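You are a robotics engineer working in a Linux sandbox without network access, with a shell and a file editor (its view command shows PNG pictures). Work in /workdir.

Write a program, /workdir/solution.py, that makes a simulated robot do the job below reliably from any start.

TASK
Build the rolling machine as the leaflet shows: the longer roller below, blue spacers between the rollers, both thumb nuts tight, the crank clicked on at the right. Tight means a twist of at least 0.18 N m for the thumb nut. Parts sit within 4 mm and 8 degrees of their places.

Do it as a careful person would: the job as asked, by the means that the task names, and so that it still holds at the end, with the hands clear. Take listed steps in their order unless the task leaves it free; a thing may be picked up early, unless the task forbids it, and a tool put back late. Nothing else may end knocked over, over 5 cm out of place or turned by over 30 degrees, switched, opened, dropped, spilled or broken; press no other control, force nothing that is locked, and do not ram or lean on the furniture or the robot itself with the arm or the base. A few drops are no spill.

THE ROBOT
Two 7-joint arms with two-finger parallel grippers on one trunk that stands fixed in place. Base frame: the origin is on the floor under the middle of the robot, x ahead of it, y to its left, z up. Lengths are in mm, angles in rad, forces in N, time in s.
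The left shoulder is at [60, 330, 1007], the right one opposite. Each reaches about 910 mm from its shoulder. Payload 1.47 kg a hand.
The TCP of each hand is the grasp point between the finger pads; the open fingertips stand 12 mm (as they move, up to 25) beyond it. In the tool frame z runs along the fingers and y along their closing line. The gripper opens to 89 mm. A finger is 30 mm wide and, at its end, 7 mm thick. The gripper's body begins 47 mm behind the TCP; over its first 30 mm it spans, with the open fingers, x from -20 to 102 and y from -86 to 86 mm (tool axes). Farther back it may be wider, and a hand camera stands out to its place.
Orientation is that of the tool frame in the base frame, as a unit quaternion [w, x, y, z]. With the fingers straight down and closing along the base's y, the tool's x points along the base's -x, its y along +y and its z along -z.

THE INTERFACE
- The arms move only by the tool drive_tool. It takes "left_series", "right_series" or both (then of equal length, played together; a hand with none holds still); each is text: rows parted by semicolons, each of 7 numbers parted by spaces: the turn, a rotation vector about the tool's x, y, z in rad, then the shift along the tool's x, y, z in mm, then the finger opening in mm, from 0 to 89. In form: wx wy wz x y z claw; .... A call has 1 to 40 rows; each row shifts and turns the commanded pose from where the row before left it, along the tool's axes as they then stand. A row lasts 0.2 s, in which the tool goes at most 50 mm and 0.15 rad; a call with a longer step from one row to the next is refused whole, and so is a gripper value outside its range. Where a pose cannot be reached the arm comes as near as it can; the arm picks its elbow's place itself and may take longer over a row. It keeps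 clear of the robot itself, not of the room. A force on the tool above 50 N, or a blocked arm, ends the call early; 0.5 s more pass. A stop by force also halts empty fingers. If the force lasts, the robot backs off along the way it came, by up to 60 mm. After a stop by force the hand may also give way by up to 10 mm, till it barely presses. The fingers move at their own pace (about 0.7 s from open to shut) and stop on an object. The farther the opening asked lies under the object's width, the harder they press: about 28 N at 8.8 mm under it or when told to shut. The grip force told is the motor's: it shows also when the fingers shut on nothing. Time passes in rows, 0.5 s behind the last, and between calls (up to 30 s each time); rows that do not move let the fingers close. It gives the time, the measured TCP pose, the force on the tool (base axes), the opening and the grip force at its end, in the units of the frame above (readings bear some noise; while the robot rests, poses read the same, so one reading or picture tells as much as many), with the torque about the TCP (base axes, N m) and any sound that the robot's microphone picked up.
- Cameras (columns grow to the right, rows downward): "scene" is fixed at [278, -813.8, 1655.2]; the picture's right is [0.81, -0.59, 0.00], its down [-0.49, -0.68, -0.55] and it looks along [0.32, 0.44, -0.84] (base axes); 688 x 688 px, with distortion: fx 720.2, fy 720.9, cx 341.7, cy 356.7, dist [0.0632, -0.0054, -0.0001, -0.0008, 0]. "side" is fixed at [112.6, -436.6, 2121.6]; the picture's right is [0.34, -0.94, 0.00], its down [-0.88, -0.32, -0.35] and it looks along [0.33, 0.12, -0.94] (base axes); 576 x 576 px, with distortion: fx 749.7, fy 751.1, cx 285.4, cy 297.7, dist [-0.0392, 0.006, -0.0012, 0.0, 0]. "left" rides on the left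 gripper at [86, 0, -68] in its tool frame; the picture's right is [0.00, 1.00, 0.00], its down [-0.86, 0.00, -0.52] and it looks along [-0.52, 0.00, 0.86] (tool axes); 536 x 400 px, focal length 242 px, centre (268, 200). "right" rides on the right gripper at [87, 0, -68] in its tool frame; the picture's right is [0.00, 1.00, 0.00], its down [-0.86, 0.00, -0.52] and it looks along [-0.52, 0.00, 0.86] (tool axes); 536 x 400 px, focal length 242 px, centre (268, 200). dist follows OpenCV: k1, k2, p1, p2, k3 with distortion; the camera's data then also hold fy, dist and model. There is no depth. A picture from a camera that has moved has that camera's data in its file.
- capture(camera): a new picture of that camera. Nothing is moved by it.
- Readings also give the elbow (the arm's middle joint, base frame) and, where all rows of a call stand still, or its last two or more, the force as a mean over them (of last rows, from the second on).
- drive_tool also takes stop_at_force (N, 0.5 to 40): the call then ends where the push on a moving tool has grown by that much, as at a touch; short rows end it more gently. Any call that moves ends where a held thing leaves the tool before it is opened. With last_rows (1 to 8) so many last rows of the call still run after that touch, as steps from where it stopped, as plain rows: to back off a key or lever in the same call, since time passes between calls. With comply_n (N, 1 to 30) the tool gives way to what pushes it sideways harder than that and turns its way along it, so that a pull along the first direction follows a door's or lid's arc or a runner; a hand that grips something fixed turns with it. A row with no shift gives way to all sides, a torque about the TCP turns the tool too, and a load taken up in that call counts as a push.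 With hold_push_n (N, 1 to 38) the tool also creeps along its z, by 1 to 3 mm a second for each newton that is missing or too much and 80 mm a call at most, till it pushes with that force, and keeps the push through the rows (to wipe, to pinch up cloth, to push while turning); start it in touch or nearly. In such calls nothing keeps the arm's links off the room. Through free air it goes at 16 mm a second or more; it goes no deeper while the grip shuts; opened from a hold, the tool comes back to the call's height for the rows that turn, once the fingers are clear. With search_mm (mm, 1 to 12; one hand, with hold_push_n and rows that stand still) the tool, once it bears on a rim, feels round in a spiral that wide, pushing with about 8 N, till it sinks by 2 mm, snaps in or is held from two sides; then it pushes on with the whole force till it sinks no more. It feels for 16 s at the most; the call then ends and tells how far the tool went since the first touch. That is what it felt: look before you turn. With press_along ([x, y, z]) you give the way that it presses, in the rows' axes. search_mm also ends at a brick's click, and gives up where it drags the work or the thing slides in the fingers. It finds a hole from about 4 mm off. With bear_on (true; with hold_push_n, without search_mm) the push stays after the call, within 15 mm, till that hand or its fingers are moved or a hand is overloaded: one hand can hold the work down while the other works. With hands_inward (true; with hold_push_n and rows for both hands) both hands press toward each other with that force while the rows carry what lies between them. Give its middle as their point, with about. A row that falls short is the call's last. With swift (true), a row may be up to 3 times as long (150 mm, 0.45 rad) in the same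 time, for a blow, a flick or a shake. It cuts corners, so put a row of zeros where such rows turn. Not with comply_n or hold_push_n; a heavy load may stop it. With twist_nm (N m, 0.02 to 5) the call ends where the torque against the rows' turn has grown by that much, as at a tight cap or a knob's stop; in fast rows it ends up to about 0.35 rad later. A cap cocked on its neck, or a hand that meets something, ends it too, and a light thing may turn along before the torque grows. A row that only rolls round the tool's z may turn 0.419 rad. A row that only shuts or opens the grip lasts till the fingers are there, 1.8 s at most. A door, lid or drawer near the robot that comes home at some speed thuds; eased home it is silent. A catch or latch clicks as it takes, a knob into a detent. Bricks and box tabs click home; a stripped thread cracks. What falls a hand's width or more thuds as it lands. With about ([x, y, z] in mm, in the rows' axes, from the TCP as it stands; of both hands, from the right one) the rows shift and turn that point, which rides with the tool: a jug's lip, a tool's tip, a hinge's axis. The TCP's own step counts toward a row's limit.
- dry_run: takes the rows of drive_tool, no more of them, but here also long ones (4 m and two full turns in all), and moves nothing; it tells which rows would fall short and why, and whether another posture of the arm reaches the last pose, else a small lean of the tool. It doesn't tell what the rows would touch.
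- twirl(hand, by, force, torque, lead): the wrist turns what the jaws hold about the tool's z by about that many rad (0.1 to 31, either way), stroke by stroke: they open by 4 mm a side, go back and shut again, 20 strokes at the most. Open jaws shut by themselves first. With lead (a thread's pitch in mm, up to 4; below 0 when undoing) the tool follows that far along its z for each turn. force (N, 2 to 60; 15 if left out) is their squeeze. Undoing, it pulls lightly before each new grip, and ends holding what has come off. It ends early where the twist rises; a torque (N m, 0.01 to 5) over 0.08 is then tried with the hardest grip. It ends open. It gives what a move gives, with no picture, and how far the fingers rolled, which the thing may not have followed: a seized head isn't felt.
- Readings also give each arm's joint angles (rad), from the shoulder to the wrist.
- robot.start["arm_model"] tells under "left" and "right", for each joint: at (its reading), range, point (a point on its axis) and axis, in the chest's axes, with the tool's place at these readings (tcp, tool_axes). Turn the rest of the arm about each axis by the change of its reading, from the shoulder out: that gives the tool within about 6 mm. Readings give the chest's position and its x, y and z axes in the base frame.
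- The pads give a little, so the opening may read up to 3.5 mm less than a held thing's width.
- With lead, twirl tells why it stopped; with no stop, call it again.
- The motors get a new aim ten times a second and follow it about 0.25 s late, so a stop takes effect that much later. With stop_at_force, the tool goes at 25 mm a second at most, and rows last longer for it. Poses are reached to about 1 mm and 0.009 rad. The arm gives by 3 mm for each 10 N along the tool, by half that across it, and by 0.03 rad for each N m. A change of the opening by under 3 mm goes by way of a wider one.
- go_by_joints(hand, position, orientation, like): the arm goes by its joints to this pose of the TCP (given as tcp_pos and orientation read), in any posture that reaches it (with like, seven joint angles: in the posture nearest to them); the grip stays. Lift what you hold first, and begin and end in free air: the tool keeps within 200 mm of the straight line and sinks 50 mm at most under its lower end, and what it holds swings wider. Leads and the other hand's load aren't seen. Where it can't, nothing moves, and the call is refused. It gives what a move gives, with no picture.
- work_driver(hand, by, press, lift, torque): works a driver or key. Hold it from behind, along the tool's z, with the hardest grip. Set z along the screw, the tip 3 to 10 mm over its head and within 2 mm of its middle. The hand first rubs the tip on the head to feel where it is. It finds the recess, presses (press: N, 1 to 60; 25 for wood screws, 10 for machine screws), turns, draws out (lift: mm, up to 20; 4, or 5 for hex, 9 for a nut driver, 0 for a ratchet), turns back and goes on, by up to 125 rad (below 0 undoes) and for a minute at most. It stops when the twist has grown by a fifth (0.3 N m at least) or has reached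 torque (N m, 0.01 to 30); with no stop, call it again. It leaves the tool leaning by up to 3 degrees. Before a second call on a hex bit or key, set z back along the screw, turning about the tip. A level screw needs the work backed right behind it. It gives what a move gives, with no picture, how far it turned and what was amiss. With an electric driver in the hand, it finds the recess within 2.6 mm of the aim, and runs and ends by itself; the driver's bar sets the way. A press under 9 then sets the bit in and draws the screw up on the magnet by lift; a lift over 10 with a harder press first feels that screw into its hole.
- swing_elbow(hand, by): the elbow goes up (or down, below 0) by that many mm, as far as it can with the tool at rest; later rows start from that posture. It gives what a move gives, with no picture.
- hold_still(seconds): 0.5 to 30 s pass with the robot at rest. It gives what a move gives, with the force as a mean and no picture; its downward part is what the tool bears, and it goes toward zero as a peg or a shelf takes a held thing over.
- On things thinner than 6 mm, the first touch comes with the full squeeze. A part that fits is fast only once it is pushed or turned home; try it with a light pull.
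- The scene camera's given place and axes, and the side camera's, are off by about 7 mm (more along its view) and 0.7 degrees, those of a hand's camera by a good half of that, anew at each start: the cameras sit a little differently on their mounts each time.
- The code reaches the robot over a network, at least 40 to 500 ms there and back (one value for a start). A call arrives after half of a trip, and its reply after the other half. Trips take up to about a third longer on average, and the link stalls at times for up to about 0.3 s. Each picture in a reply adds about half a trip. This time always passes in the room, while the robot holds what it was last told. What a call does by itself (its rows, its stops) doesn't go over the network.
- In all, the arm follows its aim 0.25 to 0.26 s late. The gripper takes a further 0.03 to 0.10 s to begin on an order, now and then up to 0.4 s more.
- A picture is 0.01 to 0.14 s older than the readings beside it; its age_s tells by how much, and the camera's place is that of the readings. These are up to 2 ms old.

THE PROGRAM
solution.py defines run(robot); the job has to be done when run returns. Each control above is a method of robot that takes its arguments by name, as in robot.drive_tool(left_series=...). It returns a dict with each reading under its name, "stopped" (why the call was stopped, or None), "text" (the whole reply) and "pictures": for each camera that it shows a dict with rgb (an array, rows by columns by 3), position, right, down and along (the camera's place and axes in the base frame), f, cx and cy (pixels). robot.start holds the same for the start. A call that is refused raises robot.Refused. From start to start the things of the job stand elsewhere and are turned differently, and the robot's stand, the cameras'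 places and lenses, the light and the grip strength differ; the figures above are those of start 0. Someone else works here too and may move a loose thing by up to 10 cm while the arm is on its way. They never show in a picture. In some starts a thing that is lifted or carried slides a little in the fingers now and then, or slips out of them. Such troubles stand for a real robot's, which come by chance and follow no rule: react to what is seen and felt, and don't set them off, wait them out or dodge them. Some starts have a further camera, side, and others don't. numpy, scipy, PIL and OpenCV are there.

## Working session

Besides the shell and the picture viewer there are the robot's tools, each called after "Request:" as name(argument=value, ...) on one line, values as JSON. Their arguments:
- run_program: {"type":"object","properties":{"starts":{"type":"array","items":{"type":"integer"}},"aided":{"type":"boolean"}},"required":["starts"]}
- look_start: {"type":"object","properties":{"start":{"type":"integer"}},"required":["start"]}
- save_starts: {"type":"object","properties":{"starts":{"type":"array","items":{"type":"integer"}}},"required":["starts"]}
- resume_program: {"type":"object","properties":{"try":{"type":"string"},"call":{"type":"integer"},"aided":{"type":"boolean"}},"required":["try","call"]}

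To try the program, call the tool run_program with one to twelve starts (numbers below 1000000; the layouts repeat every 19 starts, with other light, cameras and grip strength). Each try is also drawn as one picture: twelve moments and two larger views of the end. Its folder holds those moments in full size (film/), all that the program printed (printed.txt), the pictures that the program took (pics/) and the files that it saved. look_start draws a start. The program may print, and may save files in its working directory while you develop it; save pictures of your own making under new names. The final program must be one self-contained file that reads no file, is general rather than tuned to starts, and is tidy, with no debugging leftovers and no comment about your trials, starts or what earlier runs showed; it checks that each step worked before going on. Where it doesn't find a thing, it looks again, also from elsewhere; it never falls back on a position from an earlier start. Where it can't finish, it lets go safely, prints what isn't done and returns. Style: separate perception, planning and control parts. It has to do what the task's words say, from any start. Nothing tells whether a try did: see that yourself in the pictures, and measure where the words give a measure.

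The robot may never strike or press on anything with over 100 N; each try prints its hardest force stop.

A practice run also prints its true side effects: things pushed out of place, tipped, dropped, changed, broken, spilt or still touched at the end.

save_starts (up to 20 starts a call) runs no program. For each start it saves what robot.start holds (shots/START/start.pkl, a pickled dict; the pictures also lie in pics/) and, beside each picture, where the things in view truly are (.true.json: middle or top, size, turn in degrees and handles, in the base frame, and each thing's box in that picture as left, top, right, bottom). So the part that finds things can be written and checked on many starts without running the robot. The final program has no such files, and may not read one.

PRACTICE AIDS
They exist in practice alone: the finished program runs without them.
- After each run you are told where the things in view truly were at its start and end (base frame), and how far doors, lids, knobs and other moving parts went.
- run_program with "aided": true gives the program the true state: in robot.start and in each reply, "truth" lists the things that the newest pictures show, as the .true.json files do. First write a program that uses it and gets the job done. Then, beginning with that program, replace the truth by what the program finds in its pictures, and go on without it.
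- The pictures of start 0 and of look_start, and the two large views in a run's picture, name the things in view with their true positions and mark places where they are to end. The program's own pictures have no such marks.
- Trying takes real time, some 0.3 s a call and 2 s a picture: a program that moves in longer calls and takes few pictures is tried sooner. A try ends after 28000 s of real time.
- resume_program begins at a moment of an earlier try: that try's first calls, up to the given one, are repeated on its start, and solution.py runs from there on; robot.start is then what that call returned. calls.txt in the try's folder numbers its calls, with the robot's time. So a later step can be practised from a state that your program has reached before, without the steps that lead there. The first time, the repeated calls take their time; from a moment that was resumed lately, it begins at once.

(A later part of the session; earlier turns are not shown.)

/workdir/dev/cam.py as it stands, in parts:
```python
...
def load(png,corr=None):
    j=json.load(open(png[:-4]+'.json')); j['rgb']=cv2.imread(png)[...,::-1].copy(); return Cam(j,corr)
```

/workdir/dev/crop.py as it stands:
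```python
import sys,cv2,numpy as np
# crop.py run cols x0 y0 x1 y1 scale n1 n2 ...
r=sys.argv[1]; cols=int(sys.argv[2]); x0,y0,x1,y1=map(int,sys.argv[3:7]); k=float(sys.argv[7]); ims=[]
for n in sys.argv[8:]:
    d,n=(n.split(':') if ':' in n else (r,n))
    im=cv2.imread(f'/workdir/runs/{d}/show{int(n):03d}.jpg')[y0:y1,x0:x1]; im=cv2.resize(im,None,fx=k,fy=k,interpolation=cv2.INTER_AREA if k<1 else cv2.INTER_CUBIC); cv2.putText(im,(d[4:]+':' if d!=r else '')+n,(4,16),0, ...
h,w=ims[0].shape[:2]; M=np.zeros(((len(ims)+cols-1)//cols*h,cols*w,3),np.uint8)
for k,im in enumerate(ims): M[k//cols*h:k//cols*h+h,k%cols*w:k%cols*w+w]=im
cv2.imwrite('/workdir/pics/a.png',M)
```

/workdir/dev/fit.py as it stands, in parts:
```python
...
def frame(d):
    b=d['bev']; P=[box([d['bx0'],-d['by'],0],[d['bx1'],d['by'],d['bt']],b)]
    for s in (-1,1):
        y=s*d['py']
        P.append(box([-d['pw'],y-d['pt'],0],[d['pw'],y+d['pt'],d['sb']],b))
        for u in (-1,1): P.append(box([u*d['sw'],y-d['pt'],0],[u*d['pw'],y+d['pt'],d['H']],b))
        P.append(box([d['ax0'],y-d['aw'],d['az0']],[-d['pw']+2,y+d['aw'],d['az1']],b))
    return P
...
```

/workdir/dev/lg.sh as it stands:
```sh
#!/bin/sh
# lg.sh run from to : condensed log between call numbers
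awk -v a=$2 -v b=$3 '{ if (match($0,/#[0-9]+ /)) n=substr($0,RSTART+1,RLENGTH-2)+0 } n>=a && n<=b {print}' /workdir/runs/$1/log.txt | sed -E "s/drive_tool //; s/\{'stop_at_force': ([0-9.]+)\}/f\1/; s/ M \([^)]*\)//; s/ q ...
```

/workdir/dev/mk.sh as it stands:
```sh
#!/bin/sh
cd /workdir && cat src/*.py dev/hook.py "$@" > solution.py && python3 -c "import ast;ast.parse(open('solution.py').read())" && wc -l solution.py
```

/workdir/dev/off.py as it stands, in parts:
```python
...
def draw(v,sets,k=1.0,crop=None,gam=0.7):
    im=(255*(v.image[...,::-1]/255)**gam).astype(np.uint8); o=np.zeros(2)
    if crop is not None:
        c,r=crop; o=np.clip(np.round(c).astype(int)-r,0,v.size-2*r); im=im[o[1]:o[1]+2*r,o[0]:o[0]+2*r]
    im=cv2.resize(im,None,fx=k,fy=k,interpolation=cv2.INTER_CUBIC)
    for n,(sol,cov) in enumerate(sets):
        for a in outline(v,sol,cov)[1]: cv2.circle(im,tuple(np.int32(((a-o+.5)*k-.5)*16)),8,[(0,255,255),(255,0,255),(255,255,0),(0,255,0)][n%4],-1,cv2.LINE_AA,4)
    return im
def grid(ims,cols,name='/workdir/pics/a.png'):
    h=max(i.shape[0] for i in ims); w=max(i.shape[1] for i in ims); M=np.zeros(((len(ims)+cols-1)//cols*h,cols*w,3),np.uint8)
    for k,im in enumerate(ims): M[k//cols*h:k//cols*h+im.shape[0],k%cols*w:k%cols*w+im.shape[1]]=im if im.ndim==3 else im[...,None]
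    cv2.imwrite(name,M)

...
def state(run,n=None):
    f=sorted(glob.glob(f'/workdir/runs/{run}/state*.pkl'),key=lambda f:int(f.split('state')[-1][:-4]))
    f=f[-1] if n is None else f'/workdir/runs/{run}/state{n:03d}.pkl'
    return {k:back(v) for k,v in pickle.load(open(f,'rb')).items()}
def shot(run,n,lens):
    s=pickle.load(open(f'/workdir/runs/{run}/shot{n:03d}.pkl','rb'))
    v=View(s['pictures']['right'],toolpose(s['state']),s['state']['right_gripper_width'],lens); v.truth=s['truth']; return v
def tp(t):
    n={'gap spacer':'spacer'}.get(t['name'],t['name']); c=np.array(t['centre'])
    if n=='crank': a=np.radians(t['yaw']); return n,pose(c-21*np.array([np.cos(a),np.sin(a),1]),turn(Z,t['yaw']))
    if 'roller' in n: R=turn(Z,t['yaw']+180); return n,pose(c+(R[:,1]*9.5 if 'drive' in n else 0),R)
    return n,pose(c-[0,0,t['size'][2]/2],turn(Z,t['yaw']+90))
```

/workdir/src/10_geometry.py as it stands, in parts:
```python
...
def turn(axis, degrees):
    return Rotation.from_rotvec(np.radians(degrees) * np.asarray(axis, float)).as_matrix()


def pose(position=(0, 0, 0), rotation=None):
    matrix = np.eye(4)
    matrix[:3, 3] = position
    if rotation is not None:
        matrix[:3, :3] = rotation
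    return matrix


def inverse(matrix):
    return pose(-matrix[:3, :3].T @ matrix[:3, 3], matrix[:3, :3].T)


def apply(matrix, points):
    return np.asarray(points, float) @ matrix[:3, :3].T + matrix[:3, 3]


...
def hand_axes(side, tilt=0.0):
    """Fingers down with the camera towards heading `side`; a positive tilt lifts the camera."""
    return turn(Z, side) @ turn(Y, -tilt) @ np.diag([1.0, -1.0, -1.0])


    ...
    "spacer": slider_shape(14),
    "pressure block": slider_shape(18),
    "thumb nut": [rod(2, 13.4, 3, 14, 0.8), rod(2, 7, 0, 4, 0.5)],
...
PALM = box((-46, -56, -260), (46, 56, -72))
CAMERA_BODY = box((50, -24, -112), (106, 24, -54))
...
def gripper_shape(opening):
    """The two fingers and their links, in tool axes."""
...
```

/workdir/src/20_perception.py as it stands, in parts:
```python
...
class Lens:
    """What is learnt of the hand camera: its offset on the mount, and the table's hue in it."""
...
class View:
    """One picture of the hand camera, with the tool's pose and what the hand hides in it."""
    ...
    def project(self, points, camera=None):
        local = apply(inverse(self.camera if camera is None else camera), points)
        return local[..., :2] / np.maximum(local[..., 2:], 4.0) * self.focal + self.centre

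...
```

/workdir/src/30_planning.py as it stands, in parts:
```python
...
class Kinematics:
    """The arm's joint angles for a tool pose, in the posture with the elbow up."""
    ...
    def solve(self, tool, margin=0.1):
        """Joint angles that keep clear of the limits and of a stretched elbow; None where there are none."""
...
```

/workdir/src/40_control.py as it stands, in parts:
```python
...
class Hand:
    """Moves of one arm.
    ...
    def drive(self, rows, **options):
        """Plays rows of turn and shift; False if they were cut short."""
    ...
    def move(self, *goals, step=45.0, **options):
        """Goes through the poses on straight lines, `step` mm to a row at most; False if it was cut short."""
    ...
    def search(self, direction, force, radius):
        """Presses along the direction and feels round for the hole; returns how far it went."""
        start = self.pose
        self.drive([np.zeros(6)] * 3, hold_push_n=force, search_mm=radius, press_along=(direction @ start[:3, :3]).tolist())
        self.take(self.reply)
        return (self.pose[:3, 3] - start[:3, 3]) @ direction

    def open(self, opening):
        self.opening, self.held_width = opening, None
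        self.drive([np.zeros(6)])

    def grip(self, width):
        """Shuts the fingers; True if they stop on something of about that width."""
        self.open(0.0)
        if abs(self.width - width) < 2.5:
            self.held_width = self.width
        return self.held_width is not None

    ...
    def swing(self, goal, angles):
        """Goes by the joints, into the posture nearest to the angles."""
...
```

```bash
cd /workdir && for s in 8 15 16 18; do echo == $s; awk '/STEP/{k=$2" "$3} /SHOT/{sh=$3} /in hand/{f=1} /SHOW/{if(f){printf "%s shot %s show %s; ", k, sh, $2}; f=0}' runs/011_start$s/log.txt; echo; done; cd dev; python3 - <<'E'
from off import *
import re
ims=[]
for s in (8,15,16,18):
    run=f'011_start{s}'; lens=state(run)['lens']; k=None; c=0
    for l in open(f'/workdir/runs/{run}/log.txt'):
        if l.startswith('STEP'): k=l
        if 'SHOT' in l: sh=int(l.split()[-1])
        if 'in hand' in l and ('spacer' in k or ('block' in k and s==8)) and c<(3 if s in(8,) else 4 if s!=18 else 1):
            c+=1; v=shot(run,sh,lens); im=draw(v,[],k=3.2,crop=(v.project(apply(v.tool,(0,0,26))),45),gam=.55)
            cv2.putText(im,f'{s}:{sh}',(4,16),0,.6,(255,255,255),2); ims.append(im)
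            for t in v.truth:
                if t['name'] in('gap spacer','pressure block'):
                    p=apply(inverse(v.tool),t['centre'])
                    if np.linalg.norm(p)<60: print(s,sh,t['name'],p.round(1),t['tilt'],t['size'])
grid(ims,4)
E
```

```text
== 8
(drive roller shot 17 show 2; (spacer 1) shot 21 show 6; (spacer -1) shot 25 show 10; (plain roller shot 29 show 14; (pressure block shot 33 show 18; (pressure block shot 37 show 22; (bridge plate shot 41 show 26; (thumb nut shot 45 show 30; (thumb nut shot 52 show 37; (feed plate shot 59 show 44; (crank 0) shot 64 show 49; 
== 15
(drive roller shot 17 show 2; (spacer 1) shot 21 show 6; (spacer 1) shot 22 show 7; (spacer 1) shot 31 show 8; (spacer 1) shot 33 show 10; (spacer -1) shot 37 show 14; (plain roller shot 41 show 18; (plain roller shot 42 show 19; (pressure block shot 46 show 23; (pressure block shot 50 show 27; (pressure block shot 51 show 28; (pressure block shot 52 show 29; (pressure block shot 68 show 30; (pressure block shot 70 show 32; (pressure block shot 71 show 33; (pressure block shot 72 show 34; (pressure block shot 81 show 35; (pressure block shot 83 show 37; (pressure block shot 84 show 38; (bridge plate shot 88 show 42; (bridge plate shot 89 show 43; (thumb nut shot 93 show 47; (thumb nut shot 100 show 54; 
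== 16
(drive roller shot 17 show 2; (spacer 1) shot 30 show 8; (spacer 1) shot 41 show 12; (spacer 1) shot 42 show 13; (spacer 1) shot 43 show 14; (spacer 1) shot 52 show 15; 
== 18
(drive roller shot 17 show 2; (spacer 1) shot 21 show 6; (spacer -1) shot 25 show 10; (plain roller shot 29 show 14; (plain roller shot 30 show 15; (plain roller shot 31 show 16; (plain roller shot 40 show 17; (plain roller shot 42 show 19; (plain roller shot 43 show 20; (plain roller shot 44 show 21; (plain roller shot 53 show 22; (plain roller shot 55 show 24; (plain roller shot 56 show 25; (pressure block shot 60 show 29; (pressure block shot 64 show 33; (bridge plate shot 68 show 37; (thumb nut shot 72 show 41; (thumb nut shot 79 show 48; (feed plate shot 86 show 55; (crank 0) shot 92 show 60; (crank 0) shot 94 show 62; 
8 21 gap spacer [ 1.2  0.1 25.5] 1 [14.0, 24.0, 14.0]
8 25 gap spacer [-0.3  0.2 24.7] 0 [14.0, 24.0, 14.0]
8 33 pressure block [ 0.7 -0.4 26.4] 0 [14.0, 24.0, 18.0]
15 21 gap spacer [-2.2  0.6 24.1] 0 [14.0, 24.0, 14.0]
15 22 gap spacer [-4.1  0.1 27.9] 37 [14.0, 24.0, 14.0]
15 23 gap spacer [-4.2 -0.4 27.8] 7 [14.0, 24.0, 14.0]
15 33 gap spacer [-1.1 -0.  26.1] 1 [14.0, 24.0, 14.0]
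16 30 gap spacer [-0.1  0.1 24. ] 0 [14.0, 24.0, 14.0]
16 41 gap spacer [-2.6  0.3 24.2] 90 [14.0, 24.0, 14.0]
16 42 gap spacer [-2.9 -0.2 24.6] 90 [14.0, 24.0, 14.0]
16 43 gap spacer [-2.7  0.1 24.2] 90 [14.0, 24.0, 14.0]
18 21 gap spacer [-0.9 -0.2 24.8] 0 [14.0, 24.0, 14.0]
```

View /workdir/pics/a.png

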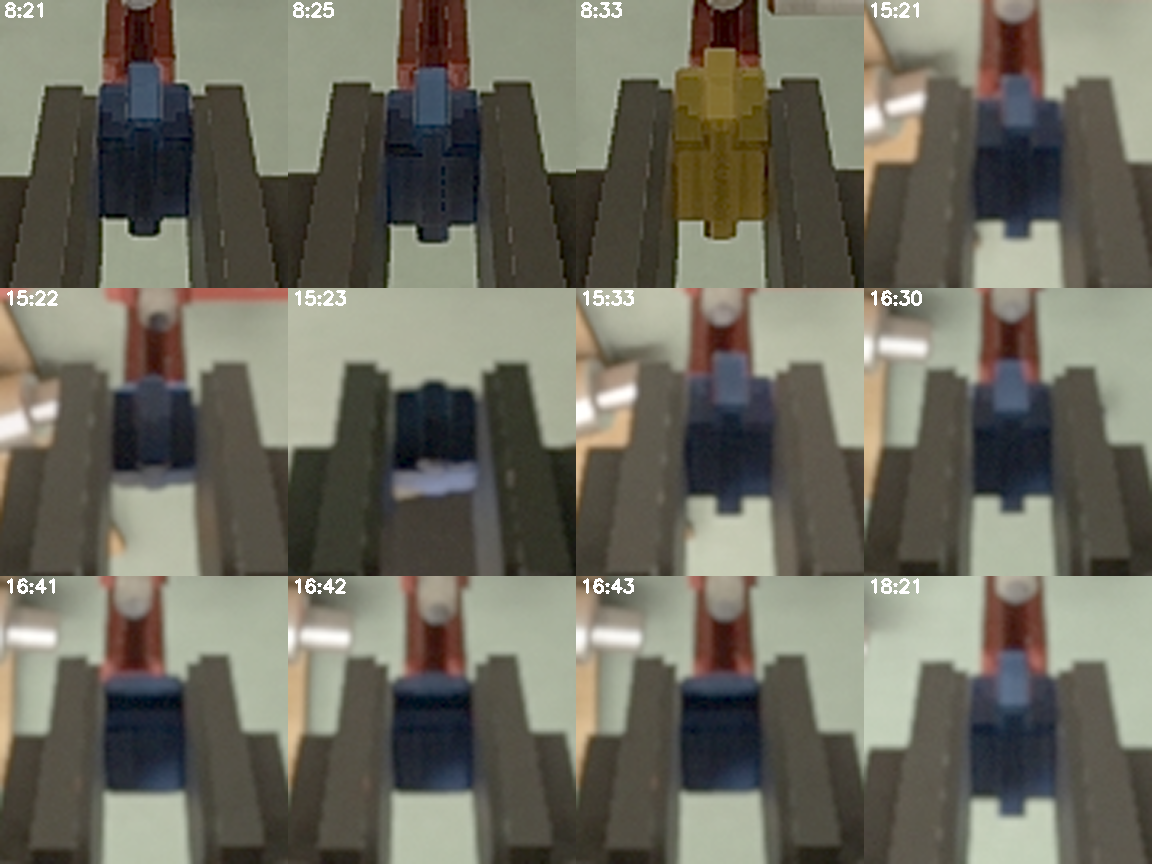

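```bash
cd /workdir/dev && cat > t20.py <<'E'
# true in-hand drift between grip and each in-hand look
from off import *
import re
def pos(l): return np.array([float(x) for x in re.search(r' t [\d.]+ \((.*?)\)',l)[1].split()])
for run in sys.argv[1:]:
    lens=state(run)['lens']; out=[]
    L=open(f'/workdir/runs/{run}/log.txt').read().split('\n')
    for i,l in enumerate(L):
        if 'SHOT' in l: sh=int(l.split()[-1])
        if 'gripped' in l:
            v=shot(run,sh,lens); tool=pose(pos(L[i-1]),v.tool[:3,:3]); first=True
            c=[t for t in v.truth if 'rack' not in t['name']]
            tip=apply(tool,(0,0,22))
            t0=min(c,key=lambda t:np.linalg.norm(np.array(t['centre'])-tip)-(60 if t['name']=='feed plate' and abs(tip[2]-768)<12 else 0)); p0=apply(inverse(tool),t0['centre']); name=t0['name']
        if 'in hand' in l and first:
            first=False
            v=shot(run,sh,lens); c=[(apply(inverse(v.tool),t['centre']),t) for t in v.truth if t['name']==name]
            if not c: continue
            p,t=min(c,key=lambda e:np.linalg.norm(e[0]-p0)); d=p-p0
            m=re.findall(r'([\d.]+) <\[(.*?)\]',l)
            flag='*' if np.linalg.norm(d)>1.8 else ''
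            out.append('%s%s(%.1f %.1f %.1f)%s'%(flag,name.split()[-1][:4] if 'plate' not in name else name[:4],*d,' t%d'%t['tilt'] if t['tilt']>1 and name!='crank' else ''))
    print(run[4:],' '.join(out))
E
python3 t20.py $(cd ../runs; ls -d 011_*)
```

```text
start10 roll(-0.5 0.7 1.1) t85 spac(-0.2 1.4 -0.1)
start11 roll(0.0 -0.4 -0.3) t90 spac(0.5 1.1 0.2) *spac(1.3 -1.3 -0.5) roll(0.3 0.1 0.1) t90 bloc(-0.4 0.4 0.3) bloc(-0.3 0.2 -0.1) brid(-0.7 0.4 0.4) nut(-0.5 -1.2 0.0) *nut(0.8 -2.1 0.1) t2 feed(-0.6 -1.3 0.6) cran(-0.5 -0.0 -0.4) cran(0.7 1.6 0.4)
start12 roll(0.7 -0.4 0.4) t90 *spac(0.6 2.2 0.4) spac(0.5 0.1 -0.9) roll(-0.2 -1.6 0.1) t90 bloc(-0.2 -0.2 -0.0) bloc(0.2 1.7 -0.3) brid(-0.2 -0.6 -0.3) nut(0.2 -0.2 -0.1) nut(-0.8 0.1 -0.4) *feed(0.1 2.0 1.0) cran(0.2 -0.1 -0.4) cran(0.8 0.4 -0.3)
start13 *roll(-1.7 -1.6 -0.6) t90 spac(1.0 0.3 -0.1) spac(-0.3 0.6 0.4) roll(0.3 -1.6 -0.4) t90 bloc(-1.1 -0.5 -0.2) *bloc(-0.4 -1.8 0.2) brid(0.2 -1.6 0.2) nut(-0.3 -1.0 -0.6) t2 nut(-0.3 -0.3 -0.4) *feed(1.2 -1.6 0.0) cran(-0.2 -0.4 0.7) cran(0.4 1.4 -0.1)
start14 roll(0.7 -1.6 -0.2) t90 spac(0.2 0.9 -0.6) spac(-0.8 0.5 -0.5) roll(0.8 -0.6 0.2) t90 bloc(0.0 0.9 -0.6) bloc(-0.1 -0.5 -0.3) *bloc(-0.9 1.3 1.0) brid(0.9 -1.5 -0.0) nut(1.5 0.1 -0.1) nut(0.6 1.1 -0.3) feed(-0.8 0.1 0.6) *cran(2.9 -3.2 -0.4) cran(0.6 1.4 -0.2)
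start15 roll(0.3 -0.0 -0.5) t90 spac(-0.3 0.8 -0.4) spac(0.3 0.3 0.1) spac(0.3 0.6 0.0) roll(0.7 0.3 0.7) t90 bloc(-0.3 -1.4 -0.1) bloc(-1.2 -0.0 -0.2) *bloc(0.3 2.0 0.3) bloc(0.2 1.3 0.5) brid(-0.1 0.1 -0.2) nut(0.2 0.7 -0.2) t2 nut(-0.2 1.4 0.7)
start16 roll(0.5 1.1 0.0) t90 spac(0.3 0.3 0.3) spac(-0.0 -1.4 -0.2) t90
start17 roll(1.0 -0.4 0.5) t90 spac(1.0 -0.6 1.1) spac(0.1 0.7 -0.2) *roll(0.5 1.9 0.6) t90 bloc(-0.1 -1.3 -0.5)
start18 roll(-0.0 -0.3 0.2) t90 spac(0.2 -0.9 -0.4) *spac(-1.2 1.6 -0.6) roll(0.2 0.0 0.3) t90 roll(-1.1 -0.5 0.3) t90 roll(-0.2 0.0 -0.6) t90 bloc(0.4 -0.5 -0.5) bloc(0.4 0.5 -0.3) brid(0.4 -0.5 -0.3) nut(0.7 1.5 0.4) t2 nut(0.2 1.4 0.1) *feed(-0.4 1.8 0.4) cran(-0.4 0.4 0.5) *cran(0.6 2.2 0.2)
start7 roll(-0.3 0.4 -0.2) t90 spac(-0.4 -0.6 -0.0)
start8 roll(0.6 -0.8 0.2) t90 spac(-0.3 0.6 -0.2) *spac(-1.1 1.8 0.0) roll(-0.2 0.6 -0.8) t90 bloc(0.4 0.5 0.0) bloc(0.4 0.4 -0.4) brid(0.7 -0.5 0.0) nut(-0.3 0.6 -0.3) nut(-1.0 0.3 -0.2) feed(0.7 0.6 0.3) cran(0.4 0.1 -0.3)
start9 roll(0.1 0.6 -0.5) t90 spac(0.2 0.0 -0.4) spac(-0.2 -0.8 0.2) roll(0.3 -1.0 0.2) t90 bloc(-0.4 0.2 -0.1) bloc(0.8 0.5 -0.1) brid(-0.2 -0.7 -0.3) nut(1.1 -0.3 0.2) t2 nut(0.2 -1.0 0.1) feed(-0.6 -1.7 0.1) cran(-0.1 -0.2 0.0) cran(0.3 0.2 1.0)
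```

```bash
cd /workdir/dev && cat > t21.py <<'E'
# true position of sliders and nuts in the tool frame at the grip, minus the believed one
from off import *
import re
def pos(l): return np.array([float(x) for x in re.search(r' t [\d.]+ \((.*?)\)',l)[1].split()])
for run in sys.argv[1:]:
    lens=state(run)['lens']; out=[]
    L=open(f'/workdir/runs/{run}/log.txt').read().split('\n')
    for i,l in enumerate(L):
        if 'SHOT' in l: sh=int(l.split()[-1])
        if l.startswith('STEP'): k=l
        if 'gripped' in l and any(w in k for w in('spacer','block','nut')):
            v=shot(run,sh,lens); tool=pose(pos(L[i-1]),v.tool[:3,:3])
            tip=apply(tool,(0,0,22))
            t0=min(v.truth,key=lambda t:np.linalg.norm(np.array(t['centre'])-tip)); p0=apply(inverse(tool),t0['centre'])
            b=np.array([float(x) for x in re.search(r'<\[(.*?)\]',l)[1].split()])
            b=b*[-1,1,-1]
            out.append((p0[0],p0[1]))
    out=np.array(out)
    print(run[4:],'mean',out.mean(0),'sd',out.std(0),len(out),'mount',lens.mount[:3],np.degrees(lens.mount[3:]), 'frame',state(run)['scene'].frame[:3,3])
E
python3 t21.py $(cd ../runs; ls -d 011_*); python3 - <<'E'
import pickle
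s=pickle.load(open('/workdir/runs/011_start7/shot023.pkl','rb'))
print({k:(v if k!='rgb' else v.shape) for k,v in s['pictures']['right'].items()})
print(s['state'].keys())
E
```

```text
start10 mean [-0.17 -0.51] sd [0.71 1.07] 3 mount [ 0.98 -2.68  2.41] [-0.34 -0.37 -0.26] frame [ 559.34 -350.79  740.27]
start11 mean [-0.29  0.57] sd [0.84 1.02] 6 mount [1.48 0.19 3.24] [ 0.07 -0.22 -0.1 ] frame [ 510.06 -298.87  740.17]
start12 mean [-0.41 -0.51] sd [0.71 0.63] 6 mount [2.07 1.66 2.83] [-0.19 -0.08 -0.09] frame [ 559.21 -300.55  740.48]
start13 mean [0.47 0.48] sd [0.88 0.6 ] 6 mount [-0.81  1.82 -5.5 ] [ 0.02 -0.27  0.15] frame [ 559.55 -248.92  740.06]
start14 mean [-1.16 -0.56] sd [1.43 0.48] 7 mount [  4.26   1.95 -15.91] [-0.01  0.07  0.2 ] frame [ 609.05 -300.37  740.36]
start15 mean [-1.34 -0.46] sd [0.77 0.81] 9 mount [-2.07  3.87  0.62] [ 0.08  0.01 -0.05] frame [ 610.59 -251.02  740.51]
start16 mean [-1.12  0.51] sd [1.12 0.86] 4 mount [-0.8   0.83 -8.82] [-0.11  0.21  0.58] frame [ 510.94 -249.78  739.8 ]
start17 mean [-1.26  0.37] sd [0.53 0.57] 4 mount [-1.25 -0.81  5.56] [ 0.48 -0.2   0.25] frame [ 611.27 -300.63  740.5 ]
start18 mean [-0.73 -0.75] sd [1.11 0.76] 6 mount [-1.25  0.65  1.88] [-0.26  0.27  0.14] frame [ 558.95 -250.85  740.29]
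start7 mean [-1.51  1.02] sd [0. 0.] 1 mount [-0.54 -1.66 -0.35] [-0.08  0.15 -0.18] frame [ 560.84 -249.96  740.08]
start8 mean [ 0.61 -0.59] sd [0.46 0.54] 6 mount [ 0.46 -0.83  7.63] [-0.26 -0.22  0.15] frame [ 559.13 -249.51  740.61]
start9 mean [-0.11  0.13] sd [0.58 0.56] 6 mount [ 3.13 -1.69 -4.32] [-0.08  0.15 -0.16] frame [ 559.65 -249.34  740.54]
{'position': array([ 526.9, -442.1,  909.5]), 'right': array([-0.6041, -0.7969, -0.004 ]), 'down': array([-0.6824,  0.5147,  0.519 ]), 'along': array([-0.4115,  0.3162, -0.8547]), 'f': 241.6, 'cx': 268.0, 'cy': 200.0, 'age_s': 0.015, 'rgb': (400, 536, 3)}
dict_keys(['stopped', 'text', 'time', 'left_tcp_pos', 'left_orientation', 'left_contact_force', 'left_torque', 'left_gripper_width', 'left_gripper_force', 'left_joint angles', 'left_elbow', 'right_tcp_pos', 'right_orientation', 'right_contact_force', 'right_torque', 'right_gripper_width', 'right_gripper_force', 'right_joint angles', 'right_elbow', "right joints allow a turn about the tool's z of", 'chest position', 'chest axes', 'truth'])
```

```bash
cd /workdir && grep -n "SHOW\|SHOT" runs/011_start7/log.txt | sed -n 28,40p | tr '\n' ' '; python3 dev/crop.py 011_start7 2 236 100 836 600 0.9 8 9
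```

```text
93:      #71 SHOT 21 96:    SHOW 6 110:      #83 SHOT 22 112:    SHOW 7 116:      #85 SHOT 23 118:    SHOW 8 120:      #87 SHOT 24 122:    SHOW 9 131:      #95 SHOT 25 133:      #97 SHOT 26 135:      #99 SHOT 27 137:      #101 SHOT 28 139:      #103 SHOT 29 
```

View /workdir/pics/a.png

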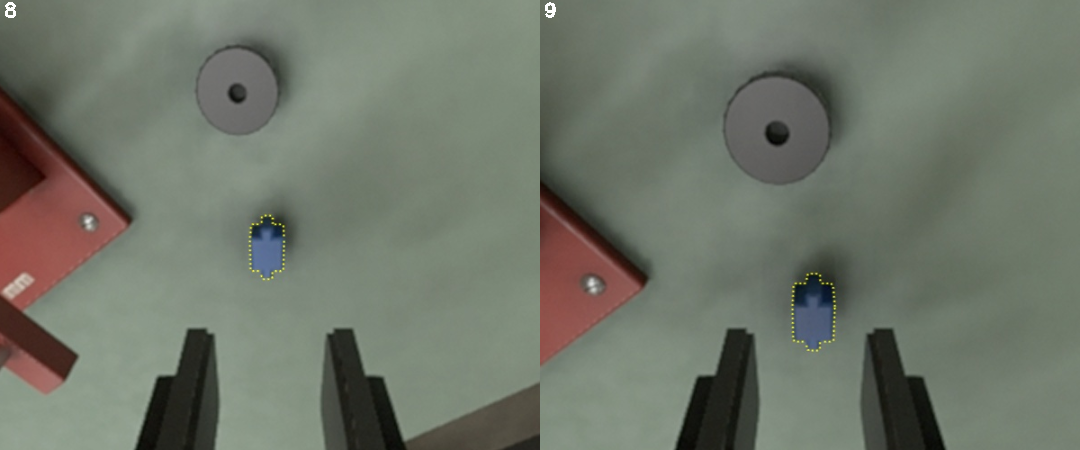

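```bash
cd /workdir && dev/lg.sh 011_start18 97 108; dev/lg.sh 011_start15 150 161; python3 dev/crop.py 011_start18 4 416 140 656 500 1.2 7 10 11 14 011_start15:14 011_start15:15 011_start15:20 011_start8:11
```

```text
#97 2 f8.0 t 196.4 (558.9 -334.1 919.9) F (0.2 0.3 0.6) w 14.1 28.0  
#98 SHOT 25
in hand 26 0.81 <[-1.   0.6 -0. ] [ 0.2  0.6 -0.1]> 1.0 <[-2.9  0.6  1.6] [ 0.1 -0.5 -0.1]>
frame 0.89 360 <[0.3 0.3 0. ] [0. 0. 0.]>
SHOW 10
#99 3 f8.0 t 199.0 (560.6 -332.3 900.1) F (-1.6 -0.4 -0.4) w 14.1 27.9  
#100 1 f8.0 t 200.0 (562.1 -333.0 900.5) F (-0.8 0.2 0.5) w 14.1 27.9  
above <[0.4 0.  0. ] [ 0.2 -0.1  0. ]>
#101 6 f10 t 202.2 (561.7 -333.1 896.8) F (-1.9 0.0 1.3) w 14.1 28.1 stopped in row 6 TOUCH
pushed 3.7 of 7.5
#102 1  t 203.4 (562.1 -334.1 897.1) F (-0.3 -0.3 -0.7) w 20.0 0.1  
#103 1  t 204.6 (562.1 -334.0 897.1) F (-0.4 -0.4 -0.3) w 0.3 22.2  
#104 1  t 205.8 (562.1 -334.0 897.1) F (0.2 1.0 0.4) w 19.9 0.0  
#105 1 f15 t 206.8 (561.4 -332.7 900.1) F (0.0 -0.3 0.1) w 19.9 0.0  
#106 3 f15 t 208.6 (561.0 -333.0 922.0) F (0.8 -0.2 0.1) w 19.9 0.0  
#107 13  t 212.1 (559.5 -386.1 900.8) F (0.7 0.4 0.4) w 88.7 0.0  
#108 SHOT 26
presence spacer -1 0.95
SHOW 11
MARK 108
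STEP (plain roller 0)
#150 2 f8.0 t 263.6 (612.4 -332.4 903.1) F (0.0 0.5 0.7) w 14.1 27.9  
#151 1 f8.0 t 264.6 (613.4 -332.5 902.2) F (-0.5 -0.4 -0.2) w 14.1 27.9  
#152 1 f8.0 t 265.4 (613.2 -332.6 902.1) F (-0.8 0.1 1.3) w 14.1 27.9  
#153 1 f8.0 t 266.2 (613.2 -332.6 902.1) F (-0.5 -0.1 -0.2) w 14.1 28.3  
above <[-0.2 -0.1  0.8] [0.1 0.  0. ]>
#154 6 f10 t 268.0 (612.6 -332.2 897.5) F (-2.3 -0.2 3.3) w 14.1 27.9  
pushed 5.17 of 7.5
#155 1  t 269.0 (613.2 -332.8 895.7) F (-0.2 0.2 0.2) w 19.8 0.1  
#156 1  t 270.0 (613.1 -332.8 895.6) F (-0.7 0.7 -0.2) w 0.0 22.1  
#157 1  t 271.0 (613.1 -332.8 895.6) F (0.7 0.0 0.0) w 20.0 0.0  
#158 1 f15 t 271.9 (613.1 -332.8 902.9) F (0.8 -0.6 1.0) w 20.0 0.1  
#159 3 f15 t 273.4 (613.4 -332.5 925.4) F (0.3 0.4 -0.2) w 20.0 0.0  
#160 13  t 276.6 (611.7 -386.7 900.6) F (-0.6 -0.3 -0.2) w 88.8 0.1  
#161 SHOT 38
presence spacer -1 0.78
SHOW 15
MARK 161
STEP (plain roller 0)
```

View /workdir/pics/a.png

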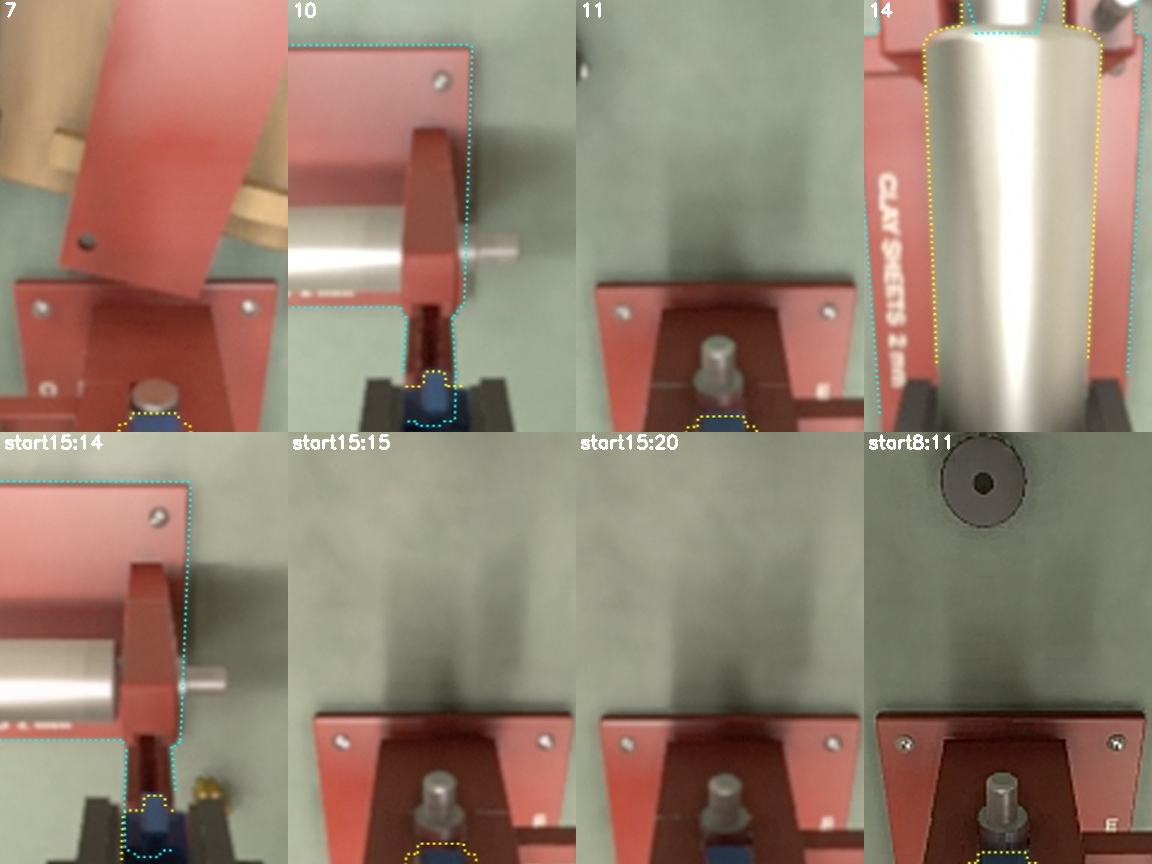

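```bash
cd /workdir && python3 dev/crop.py 011_start18 4 416 420 656 720 1.2 7 11 28 36 011_start15:15 011_start15:20 011_start8:11 011_start8:23;  dev/lg.sh 011_start18 122 146 | grep -v SHO
```

```text
#122 3 f8.0 t 237.8 (559.9 -255.1 907.0) F (-0.1 0.7 -3.7) w 27.5 28.2  
in hand 246 0.75 <[ 0.9  0.  -1.5] [-0.2  0.6  0.2]> 0.75 <[ 0.9  0.  -1.6] [-0.2  0.6  0.2]>
frame 0.9 188 <[-0.1  0.1 -0. ] [0. 0. 0.]>
#124 1 f8.0 t 240.2 (558.4 -255.9 897.2) F (-0.4 -0.8 -2.9) w 27.5 27.9  
#125 1 f8.0 t 241.2 (560.0 -255.8 897.9) F (-0.4 -0.4 -3.5) w 27.5 28.1  
#126 1 f8.0 t 242.2 (559.8 -255.7 897.8) F (-0.2 -0.1 -1.8) w 27.5 28.1  
above <[-0.4  0.2  0.2] [ 0.2  0.  -0.1]>
#127 23 f10 t 247.7 (560.1 -254.9 860.1) F (-0.3 0.8 -1.0) w 27.5 27.6 stopped in row 23 TOUCH
pushed 37.92 of 42.3
#128 3 {'hold_push_n': 10, 'search_mm': 3, 'press_along': [-0.2386692025094445, 0.024678469934864, 0.9710977919369]} t 253.9 (559.8 -256.4 860.3) F (1.1 -0.2 -2.2) w 27.5 28.6 stopped in row 3 (right 
searched 37.72 of 42.3
#129 4 f15 t 256.2 (559.5 -254.8 897.7) F (-0.5 0.3 -3.0) w 27.5 28.1  
#130 1 f15 t 257.5 (560.3 -254.4 906.4) F (-0.3 1.0 -3.0) w 27.5 27.9  
in hand 236 0.74 <[-0.7 -0.2 -0.9] [ 0.  -2.4  0. ]> 0.74 <[-0.7 -0.1 -1.2] [ 0.  -2.5  0. ]>
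frame 0.92 192 <[-0.   0.1  0. ] [0. 0. 0.]>
#132 1 f8.0 t 259.8 (558.4 -255.9 897.4) F (0.1 0.6 -2.0) w 27.5 27.5  
#133 1 f8.0 t 260.8 (559.6 -255.7 897.6) F (0.3 0.6 -2.2) w 27.5 28.0  
#134 1 f8.0 t 261.8 (559.5 -255.4 896.8) F (-0.2 0.0 -2.7) w 27.5 28.0  
#135 1 f8.0 t 262.9 (559.4 -255.4 896.8) F (0.0 -0.1 -2.6) w 27.5 27.7  
above <[-0.4 -0.4  0.3] [ 0.2 -0.1 -0.1]>
#136 23 f10 t 268.3 (560.3 -256.2 859.5) F (-0.6 0.8 -1.1) w 27.5 28.0 stopped in row 23 TOUCH
pushed 37.62 of 42.3
#137 3 {'hold_push_n': 10, 'search_mm': 3, 'press_along': [-0.28288433837933397, 0.02194174426857015, 0.9591515191554831]} t 274.6 (559.4 -257.0 859.3) F (0.3 -0.8 -1.0) w 27.5 27.7 stopped in row 3 (
searched 37.82 of 42.3
#138 4 f15 t 277.0 (560.3 -255.1 894.9) F (0.0 0.4 -2.3) w 27.5 28.2  
#139 1 f15 t 278.2 (559.5 -255.5 904.3) F (-0.3 0.7 -3.1) w 27.5 28.1  
in hand 228 0.73 <[ 1.3 -0.3 -0.7] [-0.  -3.2 -0.2]> 0.7 <[ 1.6 -0.3 -1.3] [-0.  -3.9 -0.1]>
frame 0.89 190 <[-0.  -0.1  0.2] [0. 0. 0.]>
#141 1 f8.0 t 280.4 (560.2 -256.4 896.7) F (-0.3 1.0 -3.5) w 27.5 27.9  
#142 1 f8.0 t 281.4 (560.8 -257.7 897.1) F (-0.2 0.5 -1.7) w 27.5 27.7  
#143 1 f8.0 t 282.5 (560.3 -256.5 897.1) F (0.8 0.5 -3.1) w 27.5 28.2  
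#144 1 f8.0 t 283.5 (559.6 -256.3 896.3) F (0.0 0.3 -1.6) w 27.5 27.7  
above <[ 0.8 -0.5 -0. ] [ 0.1 -0.3 -0. ]>
#145 23 f10 t 289.1 (559.5 -257.7 858.2) F (0.0 -0.8 0.6) w 27.5 27.7 stopped in row 23 TOUCH
pushed 37.86 of 42.3
#146 3 {'hold_push_n': 10, 'search_mm': 3, 'press_along': [-0.33727227523168923, -0.0024211936484686003, 0.9414071137070574]} t 306.5 (560.5 -258.1 857.4) F (-8.0 -0.8 6.9) w 28.1 28.3  {'the right to
searched 38.66 of 42.3
MISHAP plain roller 0 it doesn't go in
```

View /workdir/pics/a.png

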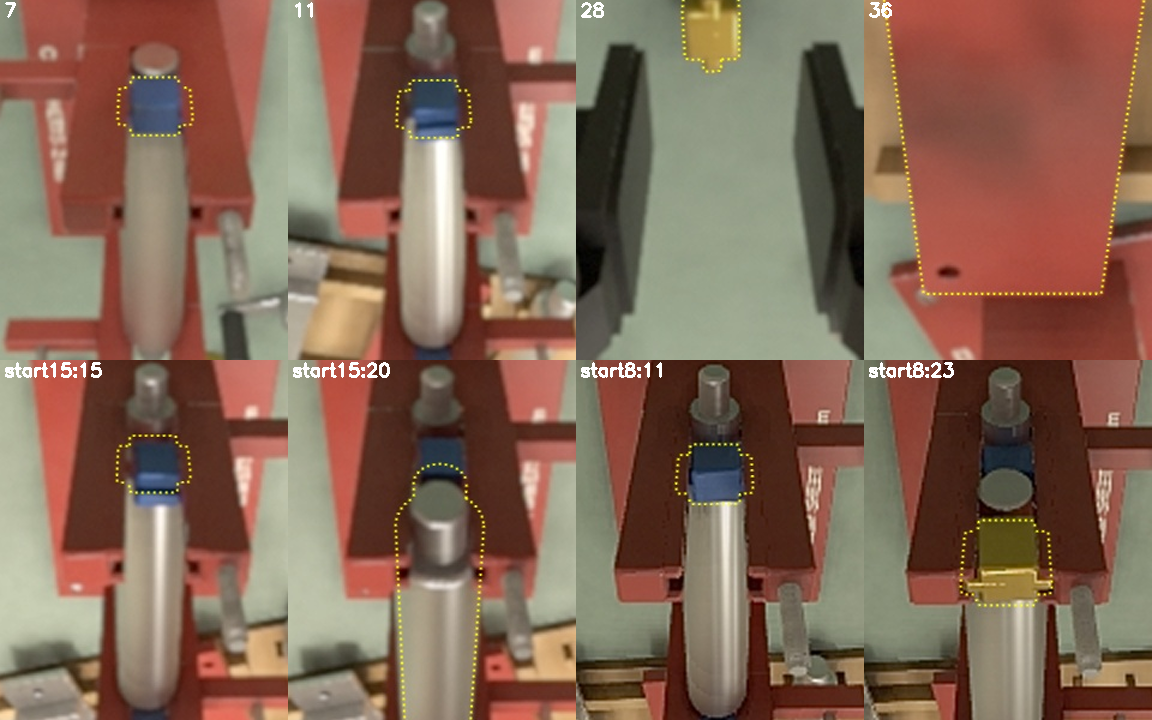

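```bash
cd /workdir && for s in 7 8 9 10 11 12 13 14 15 16 17 18; do printf "$s: "; awk '/STEP/{k=substr($2,2,4); printf " |%s", k} /pushed/{ if ($4!="") printf " %.1f", $2-$4; else printf " n%.1f",$2} /searched/{printf " S%.1f", $2-$4} /pulled/{printf " P%.1f",$2} /heard/{match($0,/heard.: .[a-z, ]*/); printf " [%s]", substr($0,RSTART+9,RLENGTH-9)}' runs/011_start$s/log.txt; echo; done; echo; grep -h twirl runs/011_start{8,14,15}/log.txt | sed -E "s/ F \(.*\) w/ w/; s/q \[[^]]*\]//; s/\{'lead[^}]*\}//; s/^ +//" | cut -c1-250; grep -h -B3 twirl runs/011_start8/log.txt | grep -A1 drive_tool | cut -c1-120
```

```text
7:  |driv -0.1 |spac -0.8 |spac
8:  |driv 0.4 |spac -0.5 |spac -0.1 |plai 0.4 |pres 0.5 |pres -0.2 |brid 0.5 |thum n7.4 |thum n7.8 |feed -4.4 S-1.2 |cran -17.4 S-1.2 [snap] -0.3 P0.9
9:  |driv 0.4 |spac -0.9 |spac -4.3 |plai 0.3 |pres -0.1 |pres -1.1 |brid -0.4 |thum n8.0 |thum n2.8 |feed -0.9 |cran -17.9 S-2.3 [snap] -0.6 P-0.3
10:  |driv 0.5 |spac [thud, thud, thud] 0.4 |spac
11:  |driv 0.2 |spac -3.6 |spac -3.8 |plai 1.0 |pres 0.3 |pres -0.3 |brid 0.3 |thum n8.4 |thum n8.1 |feed -10.8 S0.9 |cran -7.2 [snap] -4.0 P0.1
12:  |driv 0.2 |spac -0.8 |spac -0.6 |plai 0.7 |pres -0.4 |pres -8.6 |brid -0.2 |thum n8.0 |thum n7.5 |feed -1.4 |cran -17.0 S-1.5 [snap] 0.7 P0.2
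13:  |driv -0.1 |spac -4.5 |spac -0.9 |plai 0.5 |pres -1.1 |pres -0.5 |brid 0.5 |thum n8.0 |thum n8.6 |feed -1.5 |cran -18.3 S-2.3 [snap] -0.8 P-1.4
14:  |driv -0.4 |spac -0.9 |spac -0.4 |plai 0.7 |pres -0.4 |pres 0.0 |brid 0.0 |thum n7.9 |thum n7.8 |feed 0.3 |cran -18.0 S-2.4 [snap] -0.7 P-0.1
15:  |driv -0.6 |spac -2.9 -3.4 |spac -2.3 |plai -4.1 S-4.1 -3.9 S-2.7 |pres -0.2 |pres -1.1 -0.5 -1.4 -0.5 -1.3 -0.6 -0.4 -6.4 |brid -20.8 S-4.1 -4.1 S-2.6 |thum n1.2 |thum n6.3
16:  |driv -0.8 |spac [thud] -3.1 -3.3 -2.9 -2.5
17:  |driv 0.4 |spac -0.8 |spac -0.5 |plai 0.7 |pres 0.1 |pres [thud]
18:  |driv 0.0 |spac -3.6 |spac -3.8 |plai -4.4 S-4.6 -4.7 S-4.5 -4.4 S-3.6 -4.0 S-3.9 -3.7 S-3.4 -3.8 S-3.4 -4.3 S-3.8 -2.3 |pres -7.7 |pres -1.8 |brid -2.5 |thum n8.1 |thum n8.1 |feed -1.1 |cran -18.2 S-2.5 [snap] -1.0 P0.1

#230 twirl 1 {'by': 31, 'lead': 1.5, 'torque': 0.27} t 458.40 (579.30 -167.00 905.50) w 41.50 0.00   {'fingers rolled': 18.5, 'strokes': 7}
#232 twirl 1 {'by': 31, 'lead': 1.5, 'torque': 0.27} t 518.20 (578.60 -167.30 903.10) w 41.50 0.00   {'fingers rolled': 15.882, 'strokes': 6}
#234 twirl 1 {'by': 31, 'lead': 1.5, 'torque': 0.27} t 551.60 (578.80 -167.40 903.00) w 41.50 0.00  the twist at the wrist rose to the torque asked for {'fingers rolled': 3.63, 'strokes': 4}
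#260 twirl 1 {'by': 31, 'lead': 1.5, 'torque': 0.27} t 649.30 (541.30 -332.70 907.00) w 41.90 0.10   {'fingers rolled': 18.326, 'strokes': 7}
#262 twirl 1 {'by': 31, 'lead': 1.5, 'torque': 0.27} t 710.60 (541.40 -332.60 905.10) w 41.90 0.10   {'fingers rolled': 15.708, 'strokes': 6}
#264 twirl 1 {'by': 31, 'lead': 1.5, 'torque': 0.27} t 744.40 (541.00 -332.80 904.40) w 42.50 0.00  the twist at the wrist rose to the torque asked for {'fingers rolled': 4.084, 'strokes': 4}
#250 twirl 1 {'by': 31, 'lead': 1.5, 'torque': 0.27} t 547.00 (629.20 -217.10 907.70) w 41.80 0.00   {'fingers rolled': 18.151, 'strokes': 7}
#252 twirl 1 {'by': 31, 'lead': 1.5, 'torque': 0.27} t 607.20 (629.20 -216.80 905.80) w 41.80 0.00   {'fingers rolled': 15.882, 'strokes': 6}
#254 twirl 1 {'by': 31, 'lead': 1.5, 'torque': 0.27} t 641.20 (629.40 -216.90 905.50) w 42.30 0.00  the twist at the wrist rose to the torque asked for {'fingers rolled': 4.084, 'strokes': 4}
#280 twirl 1 {'by': 31, 'lead': 1.5, 'torque': 0.27} t 742.40 (591.50 -383.60 907.00) w 41.20 0.00   {'fingers rolled': 18.675, 'strokes': 7}
#282 twirl 1 {'by': 31, 'lead': 1.5, 'torque': 0.27} t 813.00 (591.60 -383.20 904.40) w 41.50 0.20   {'fingers rolled': 18.85, 'strokes': 7}
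#284 twirl 1 {'by': 31, 'lead': 1.5, 'torque': 0.27} t 834.80 (591.70 -383.50 903.90) w 41.50 0.00  the twist at the wrist rose to the torque asked for {'fingers rolled': 0.367, 'strokes': 2}
#458 twirl 1 {'by': 31, 'lead': 1.5, 'torque': 0.27} t 808.20 (629.50 -167.20 913.10) w 41.10 0.10   {'fingers rolled': 18.675, 'strokes': 7}
#460 twirl 1 {'by': 31, 'lead': 1.5, 'torque': 0.27} t 868.70 (629.60 -167.20 911.80) w 41.10 0.10   {'fingers rolled': 15.882, 'strokes': 6}
#462 twirl 1 {'by': 31, 'lead': 1.5, 'torque': 0.27} t 892.80 (629.60 -165.40 911.30) w 41.10 0.10  the twist at the wrist rose to the torque asked for {'fingers rolled': 2.356, 'strokes': 3}
#488 twirl 1 {'by': 31, 'lead': 1.5, 'torque': 0.27} t 987.70 (590.40 -333.30 914.10) w 41.00 0.10   {'fingers rolled': 18.5, 'strokes': 7}
#490 twirl 1 {'by': 31, 'lead': 1.5, 'torque': 0.27} t 1057.70 (589.90 -333.80 917.00) w 41.00 0.10   {'fingers rolled': 18.85, 'strokes': 7}
#492 twirl 1 {'by': 31, 'lead': 1.5, 'torque': 0.27} t 1132.10 (590.30 -332.30 917.60) w 41.00 0.00   {'fingers rolled': 18.85, 'strokes': 7}
#494 twirl 1 {'by': 31, 'lead': 1.5, 'torque': 0.27} t 1191.20 (590.00 -333.40 919.60) w 41.00 0.00   {'fingers rolled': 15.708, 'strokes': 6}
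#496 twirl 1 {'by': 31, 'lead': 1.5, 'torque': 0.27} t 1218.40 (591.60 -337.10 925.40) w 0.20 23.00  the grip shut on nothing {'fingers rolled': 3.142, 'strokes': 2}
      #229 drive_tool 10 {'stop_at_force': 4} t 395.50 (578.80 -167.40 909.40) F (-0.20 -0.30 -0.60) M (0.07 -0.01 0.00)
  pushed 7.36
--
      #259 drive_tool 10 {'stop_at_force': 4} t 586.50 (541.20 -332.80 909.90) F (2.60 2.90 1.30) M (-0.04 -0.02 0.01) w
  pushed 7.83
```

```bash
cd /workdir && cat > dev/x_grip.py <<'E'
def run(robot):
    R, L = Hand(robot, "right"), Hand(robot, "left")
    KR, KL = Kinematics(robot.start, "right"), Kinematics(robot.start, "left")
    L.move(pose((330, 300, 1120), L.pose[:3, :3]))
    g = pose((420, 60, 1100), hand_axes(-90, 90)); a = KL.solve(g)
    L.swing(g, a if a is not None else L.angles)
    out = []
    for roll, ops in ((0, (89, 60, 44, 28, 14)), (90, (28,)), (180, (28,))):
        g = pose((420, -96, 1052), hand_axes(-90, -31) @ turn(Z, roll)) @ pose((0, 0, 50)); a = KR.solve(g)
        try: R.swing(g, a if a is not None else R.angles)
        except Mishap as m: print(m); continue
        for o in ops:
            R.open(o); R.drive([np.zeros(6)] * 3)
            out.append((robot.capture(camera="left")["pictures"]["left"], R.pose, R.width))
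    _pk.dump(out, open('grip.pkl', 'wb'))
E
dev/mk.sh dev/x_grip.py
```

```text
1468 solution.py
```

Request:
run_program(starts=[8], aided=true)

```text
start 8: the program ran to its end; ended at 37 s after 26 calls; force stops 0; side effects: none; picture: runs/012_start8/film.png
truly, at the start (base frame, mm): drive roller middle [424.0, -29.0, 762.0], turned -176.0 degrees; plain roller middle [493.0, -14.0, 762.0], turned -176.0 degrees; bridge plate middle [572.0, -8.0, 764.0], turned -86.0 degrees; feed plate middle [667.0, 0.0, 768.0], turned -86.0 degrees; gap spacer middle [364.0, -414.0, 747.0], turned -92.0 degrees; pressure block middle [324.0, -454.0, 749.0], turned -120.0 degrees; gap spacer middle [465.0, -521.0, 747.0], turned -126.0 degrees; pressure block middle [550.0, -536.0, 749.0], turned -67.0 degrees; crank middle [640.0, -520.0, 761.0], turned -100.0 degrees; thumb nut middle [375.0, -527.0, 747.0], turned -70.0 degrees; thumb nut middle [567.0, -441.0, 747.0], turned -90.0 degrees; parts rack middle [554.0, -9.0, 750.0], turned -86.0 degrees; chimney middle [505.0, 198.0, 771.0], turned -90.0 degrees; roof spot middle [360.0, 205.0, 746.0], turned -90.0 degrees; roof spot middle [420.0, 205.0, 746.0], turned -90.0 degrees
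truly, at the end (base frame, mm): drive roller middle [424.0, -29.0, 762.0], turned -176.0 degrees; plain roller middle [493.0, -14.0, 762.0], turned -176.0 degrees; bridge plate middle [572.0, -8.0, 764.0], turned -86.0 degrees; feed plate middle [667.0, 0.0, 768.0], turned -86.0 degrees; gap spacer middle [364.0, -414.0, 747.0], turned -92.0 degrees; pressure block middle [324.0, -454.0, 749.0], turned -120.0 degrees; gap spacer middle [465.0, -521.0, 747.0], turned -126.0 degrees; pressure block middle [550.0, -536.0, 749.0], turned -67.0 degrees; crank middle [640.0, -520.0, 761.0], turned -100.0 degrees; thumb nut middle [375.0, -527.0, 747.0], turned -70.0 degrees; thumb nut middle [567.0, -441.0, 747.0], turned -90.0 degrees; parts rack middle [554.0, -9.0, 750.0], turned -86.0 degrees; chimney middle [505.0, 198.0, 771.0], turned -90.0 degrees; roof spot middle [420.0, 205.0, 746.0], turned -90.0 degrees; roof spot middle [360.0, 205.0, 746.0], turned -90.0 degrees; window panel middle [515.0, 229.0, 767.0], turned -90.0 degrees
```

```bash
cd /workdir/dev && cat > t22.py <<'E'
from off import *
D=pickle.load(open('/workdir/runs/012_start8/grip.pkl','rb')); print(len(D))
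ims=[]
for i in (0,2,3,4,5,6)[:len(D)]:
    if i>=len(D): continue
    pic,T,w=D[i]; v=View(pic,T,w,Lens())
    k=1.9; side=i==5
    # rectify onto the tool's plane
    u,z=np.meshgrid(np.arange(-105,105,1/k),np.arange(-190,40,1/k))
    P=np.dstack([u,0*u,z]) if side else np.dstack([0*u,u,z])
    px=v.project(apply(T,P)).astype(np.float32)
    im=cv2.remap((255*(v.image[...,::-1]/255)**.5).astype(np.uint8),px[...,0],px[...,1],cv2.INTER_CUBIC)
    for s in [*gripper_shape(w),PALM,CAMERA_BODY]:
        q=s[:,[0 if side else 1,2]]; h=cv2.convexHull(np.int32((q+(105,190))*k)); cv2.polylines(im,[h],True,(0,255,255),1)
    cv2.putText(im,'%.0f'%w,(4,16),0,.6,(255,255,255),2); ims.append(im)
grid(ims,3)
E
python3 t22.py
```

```text
7
```

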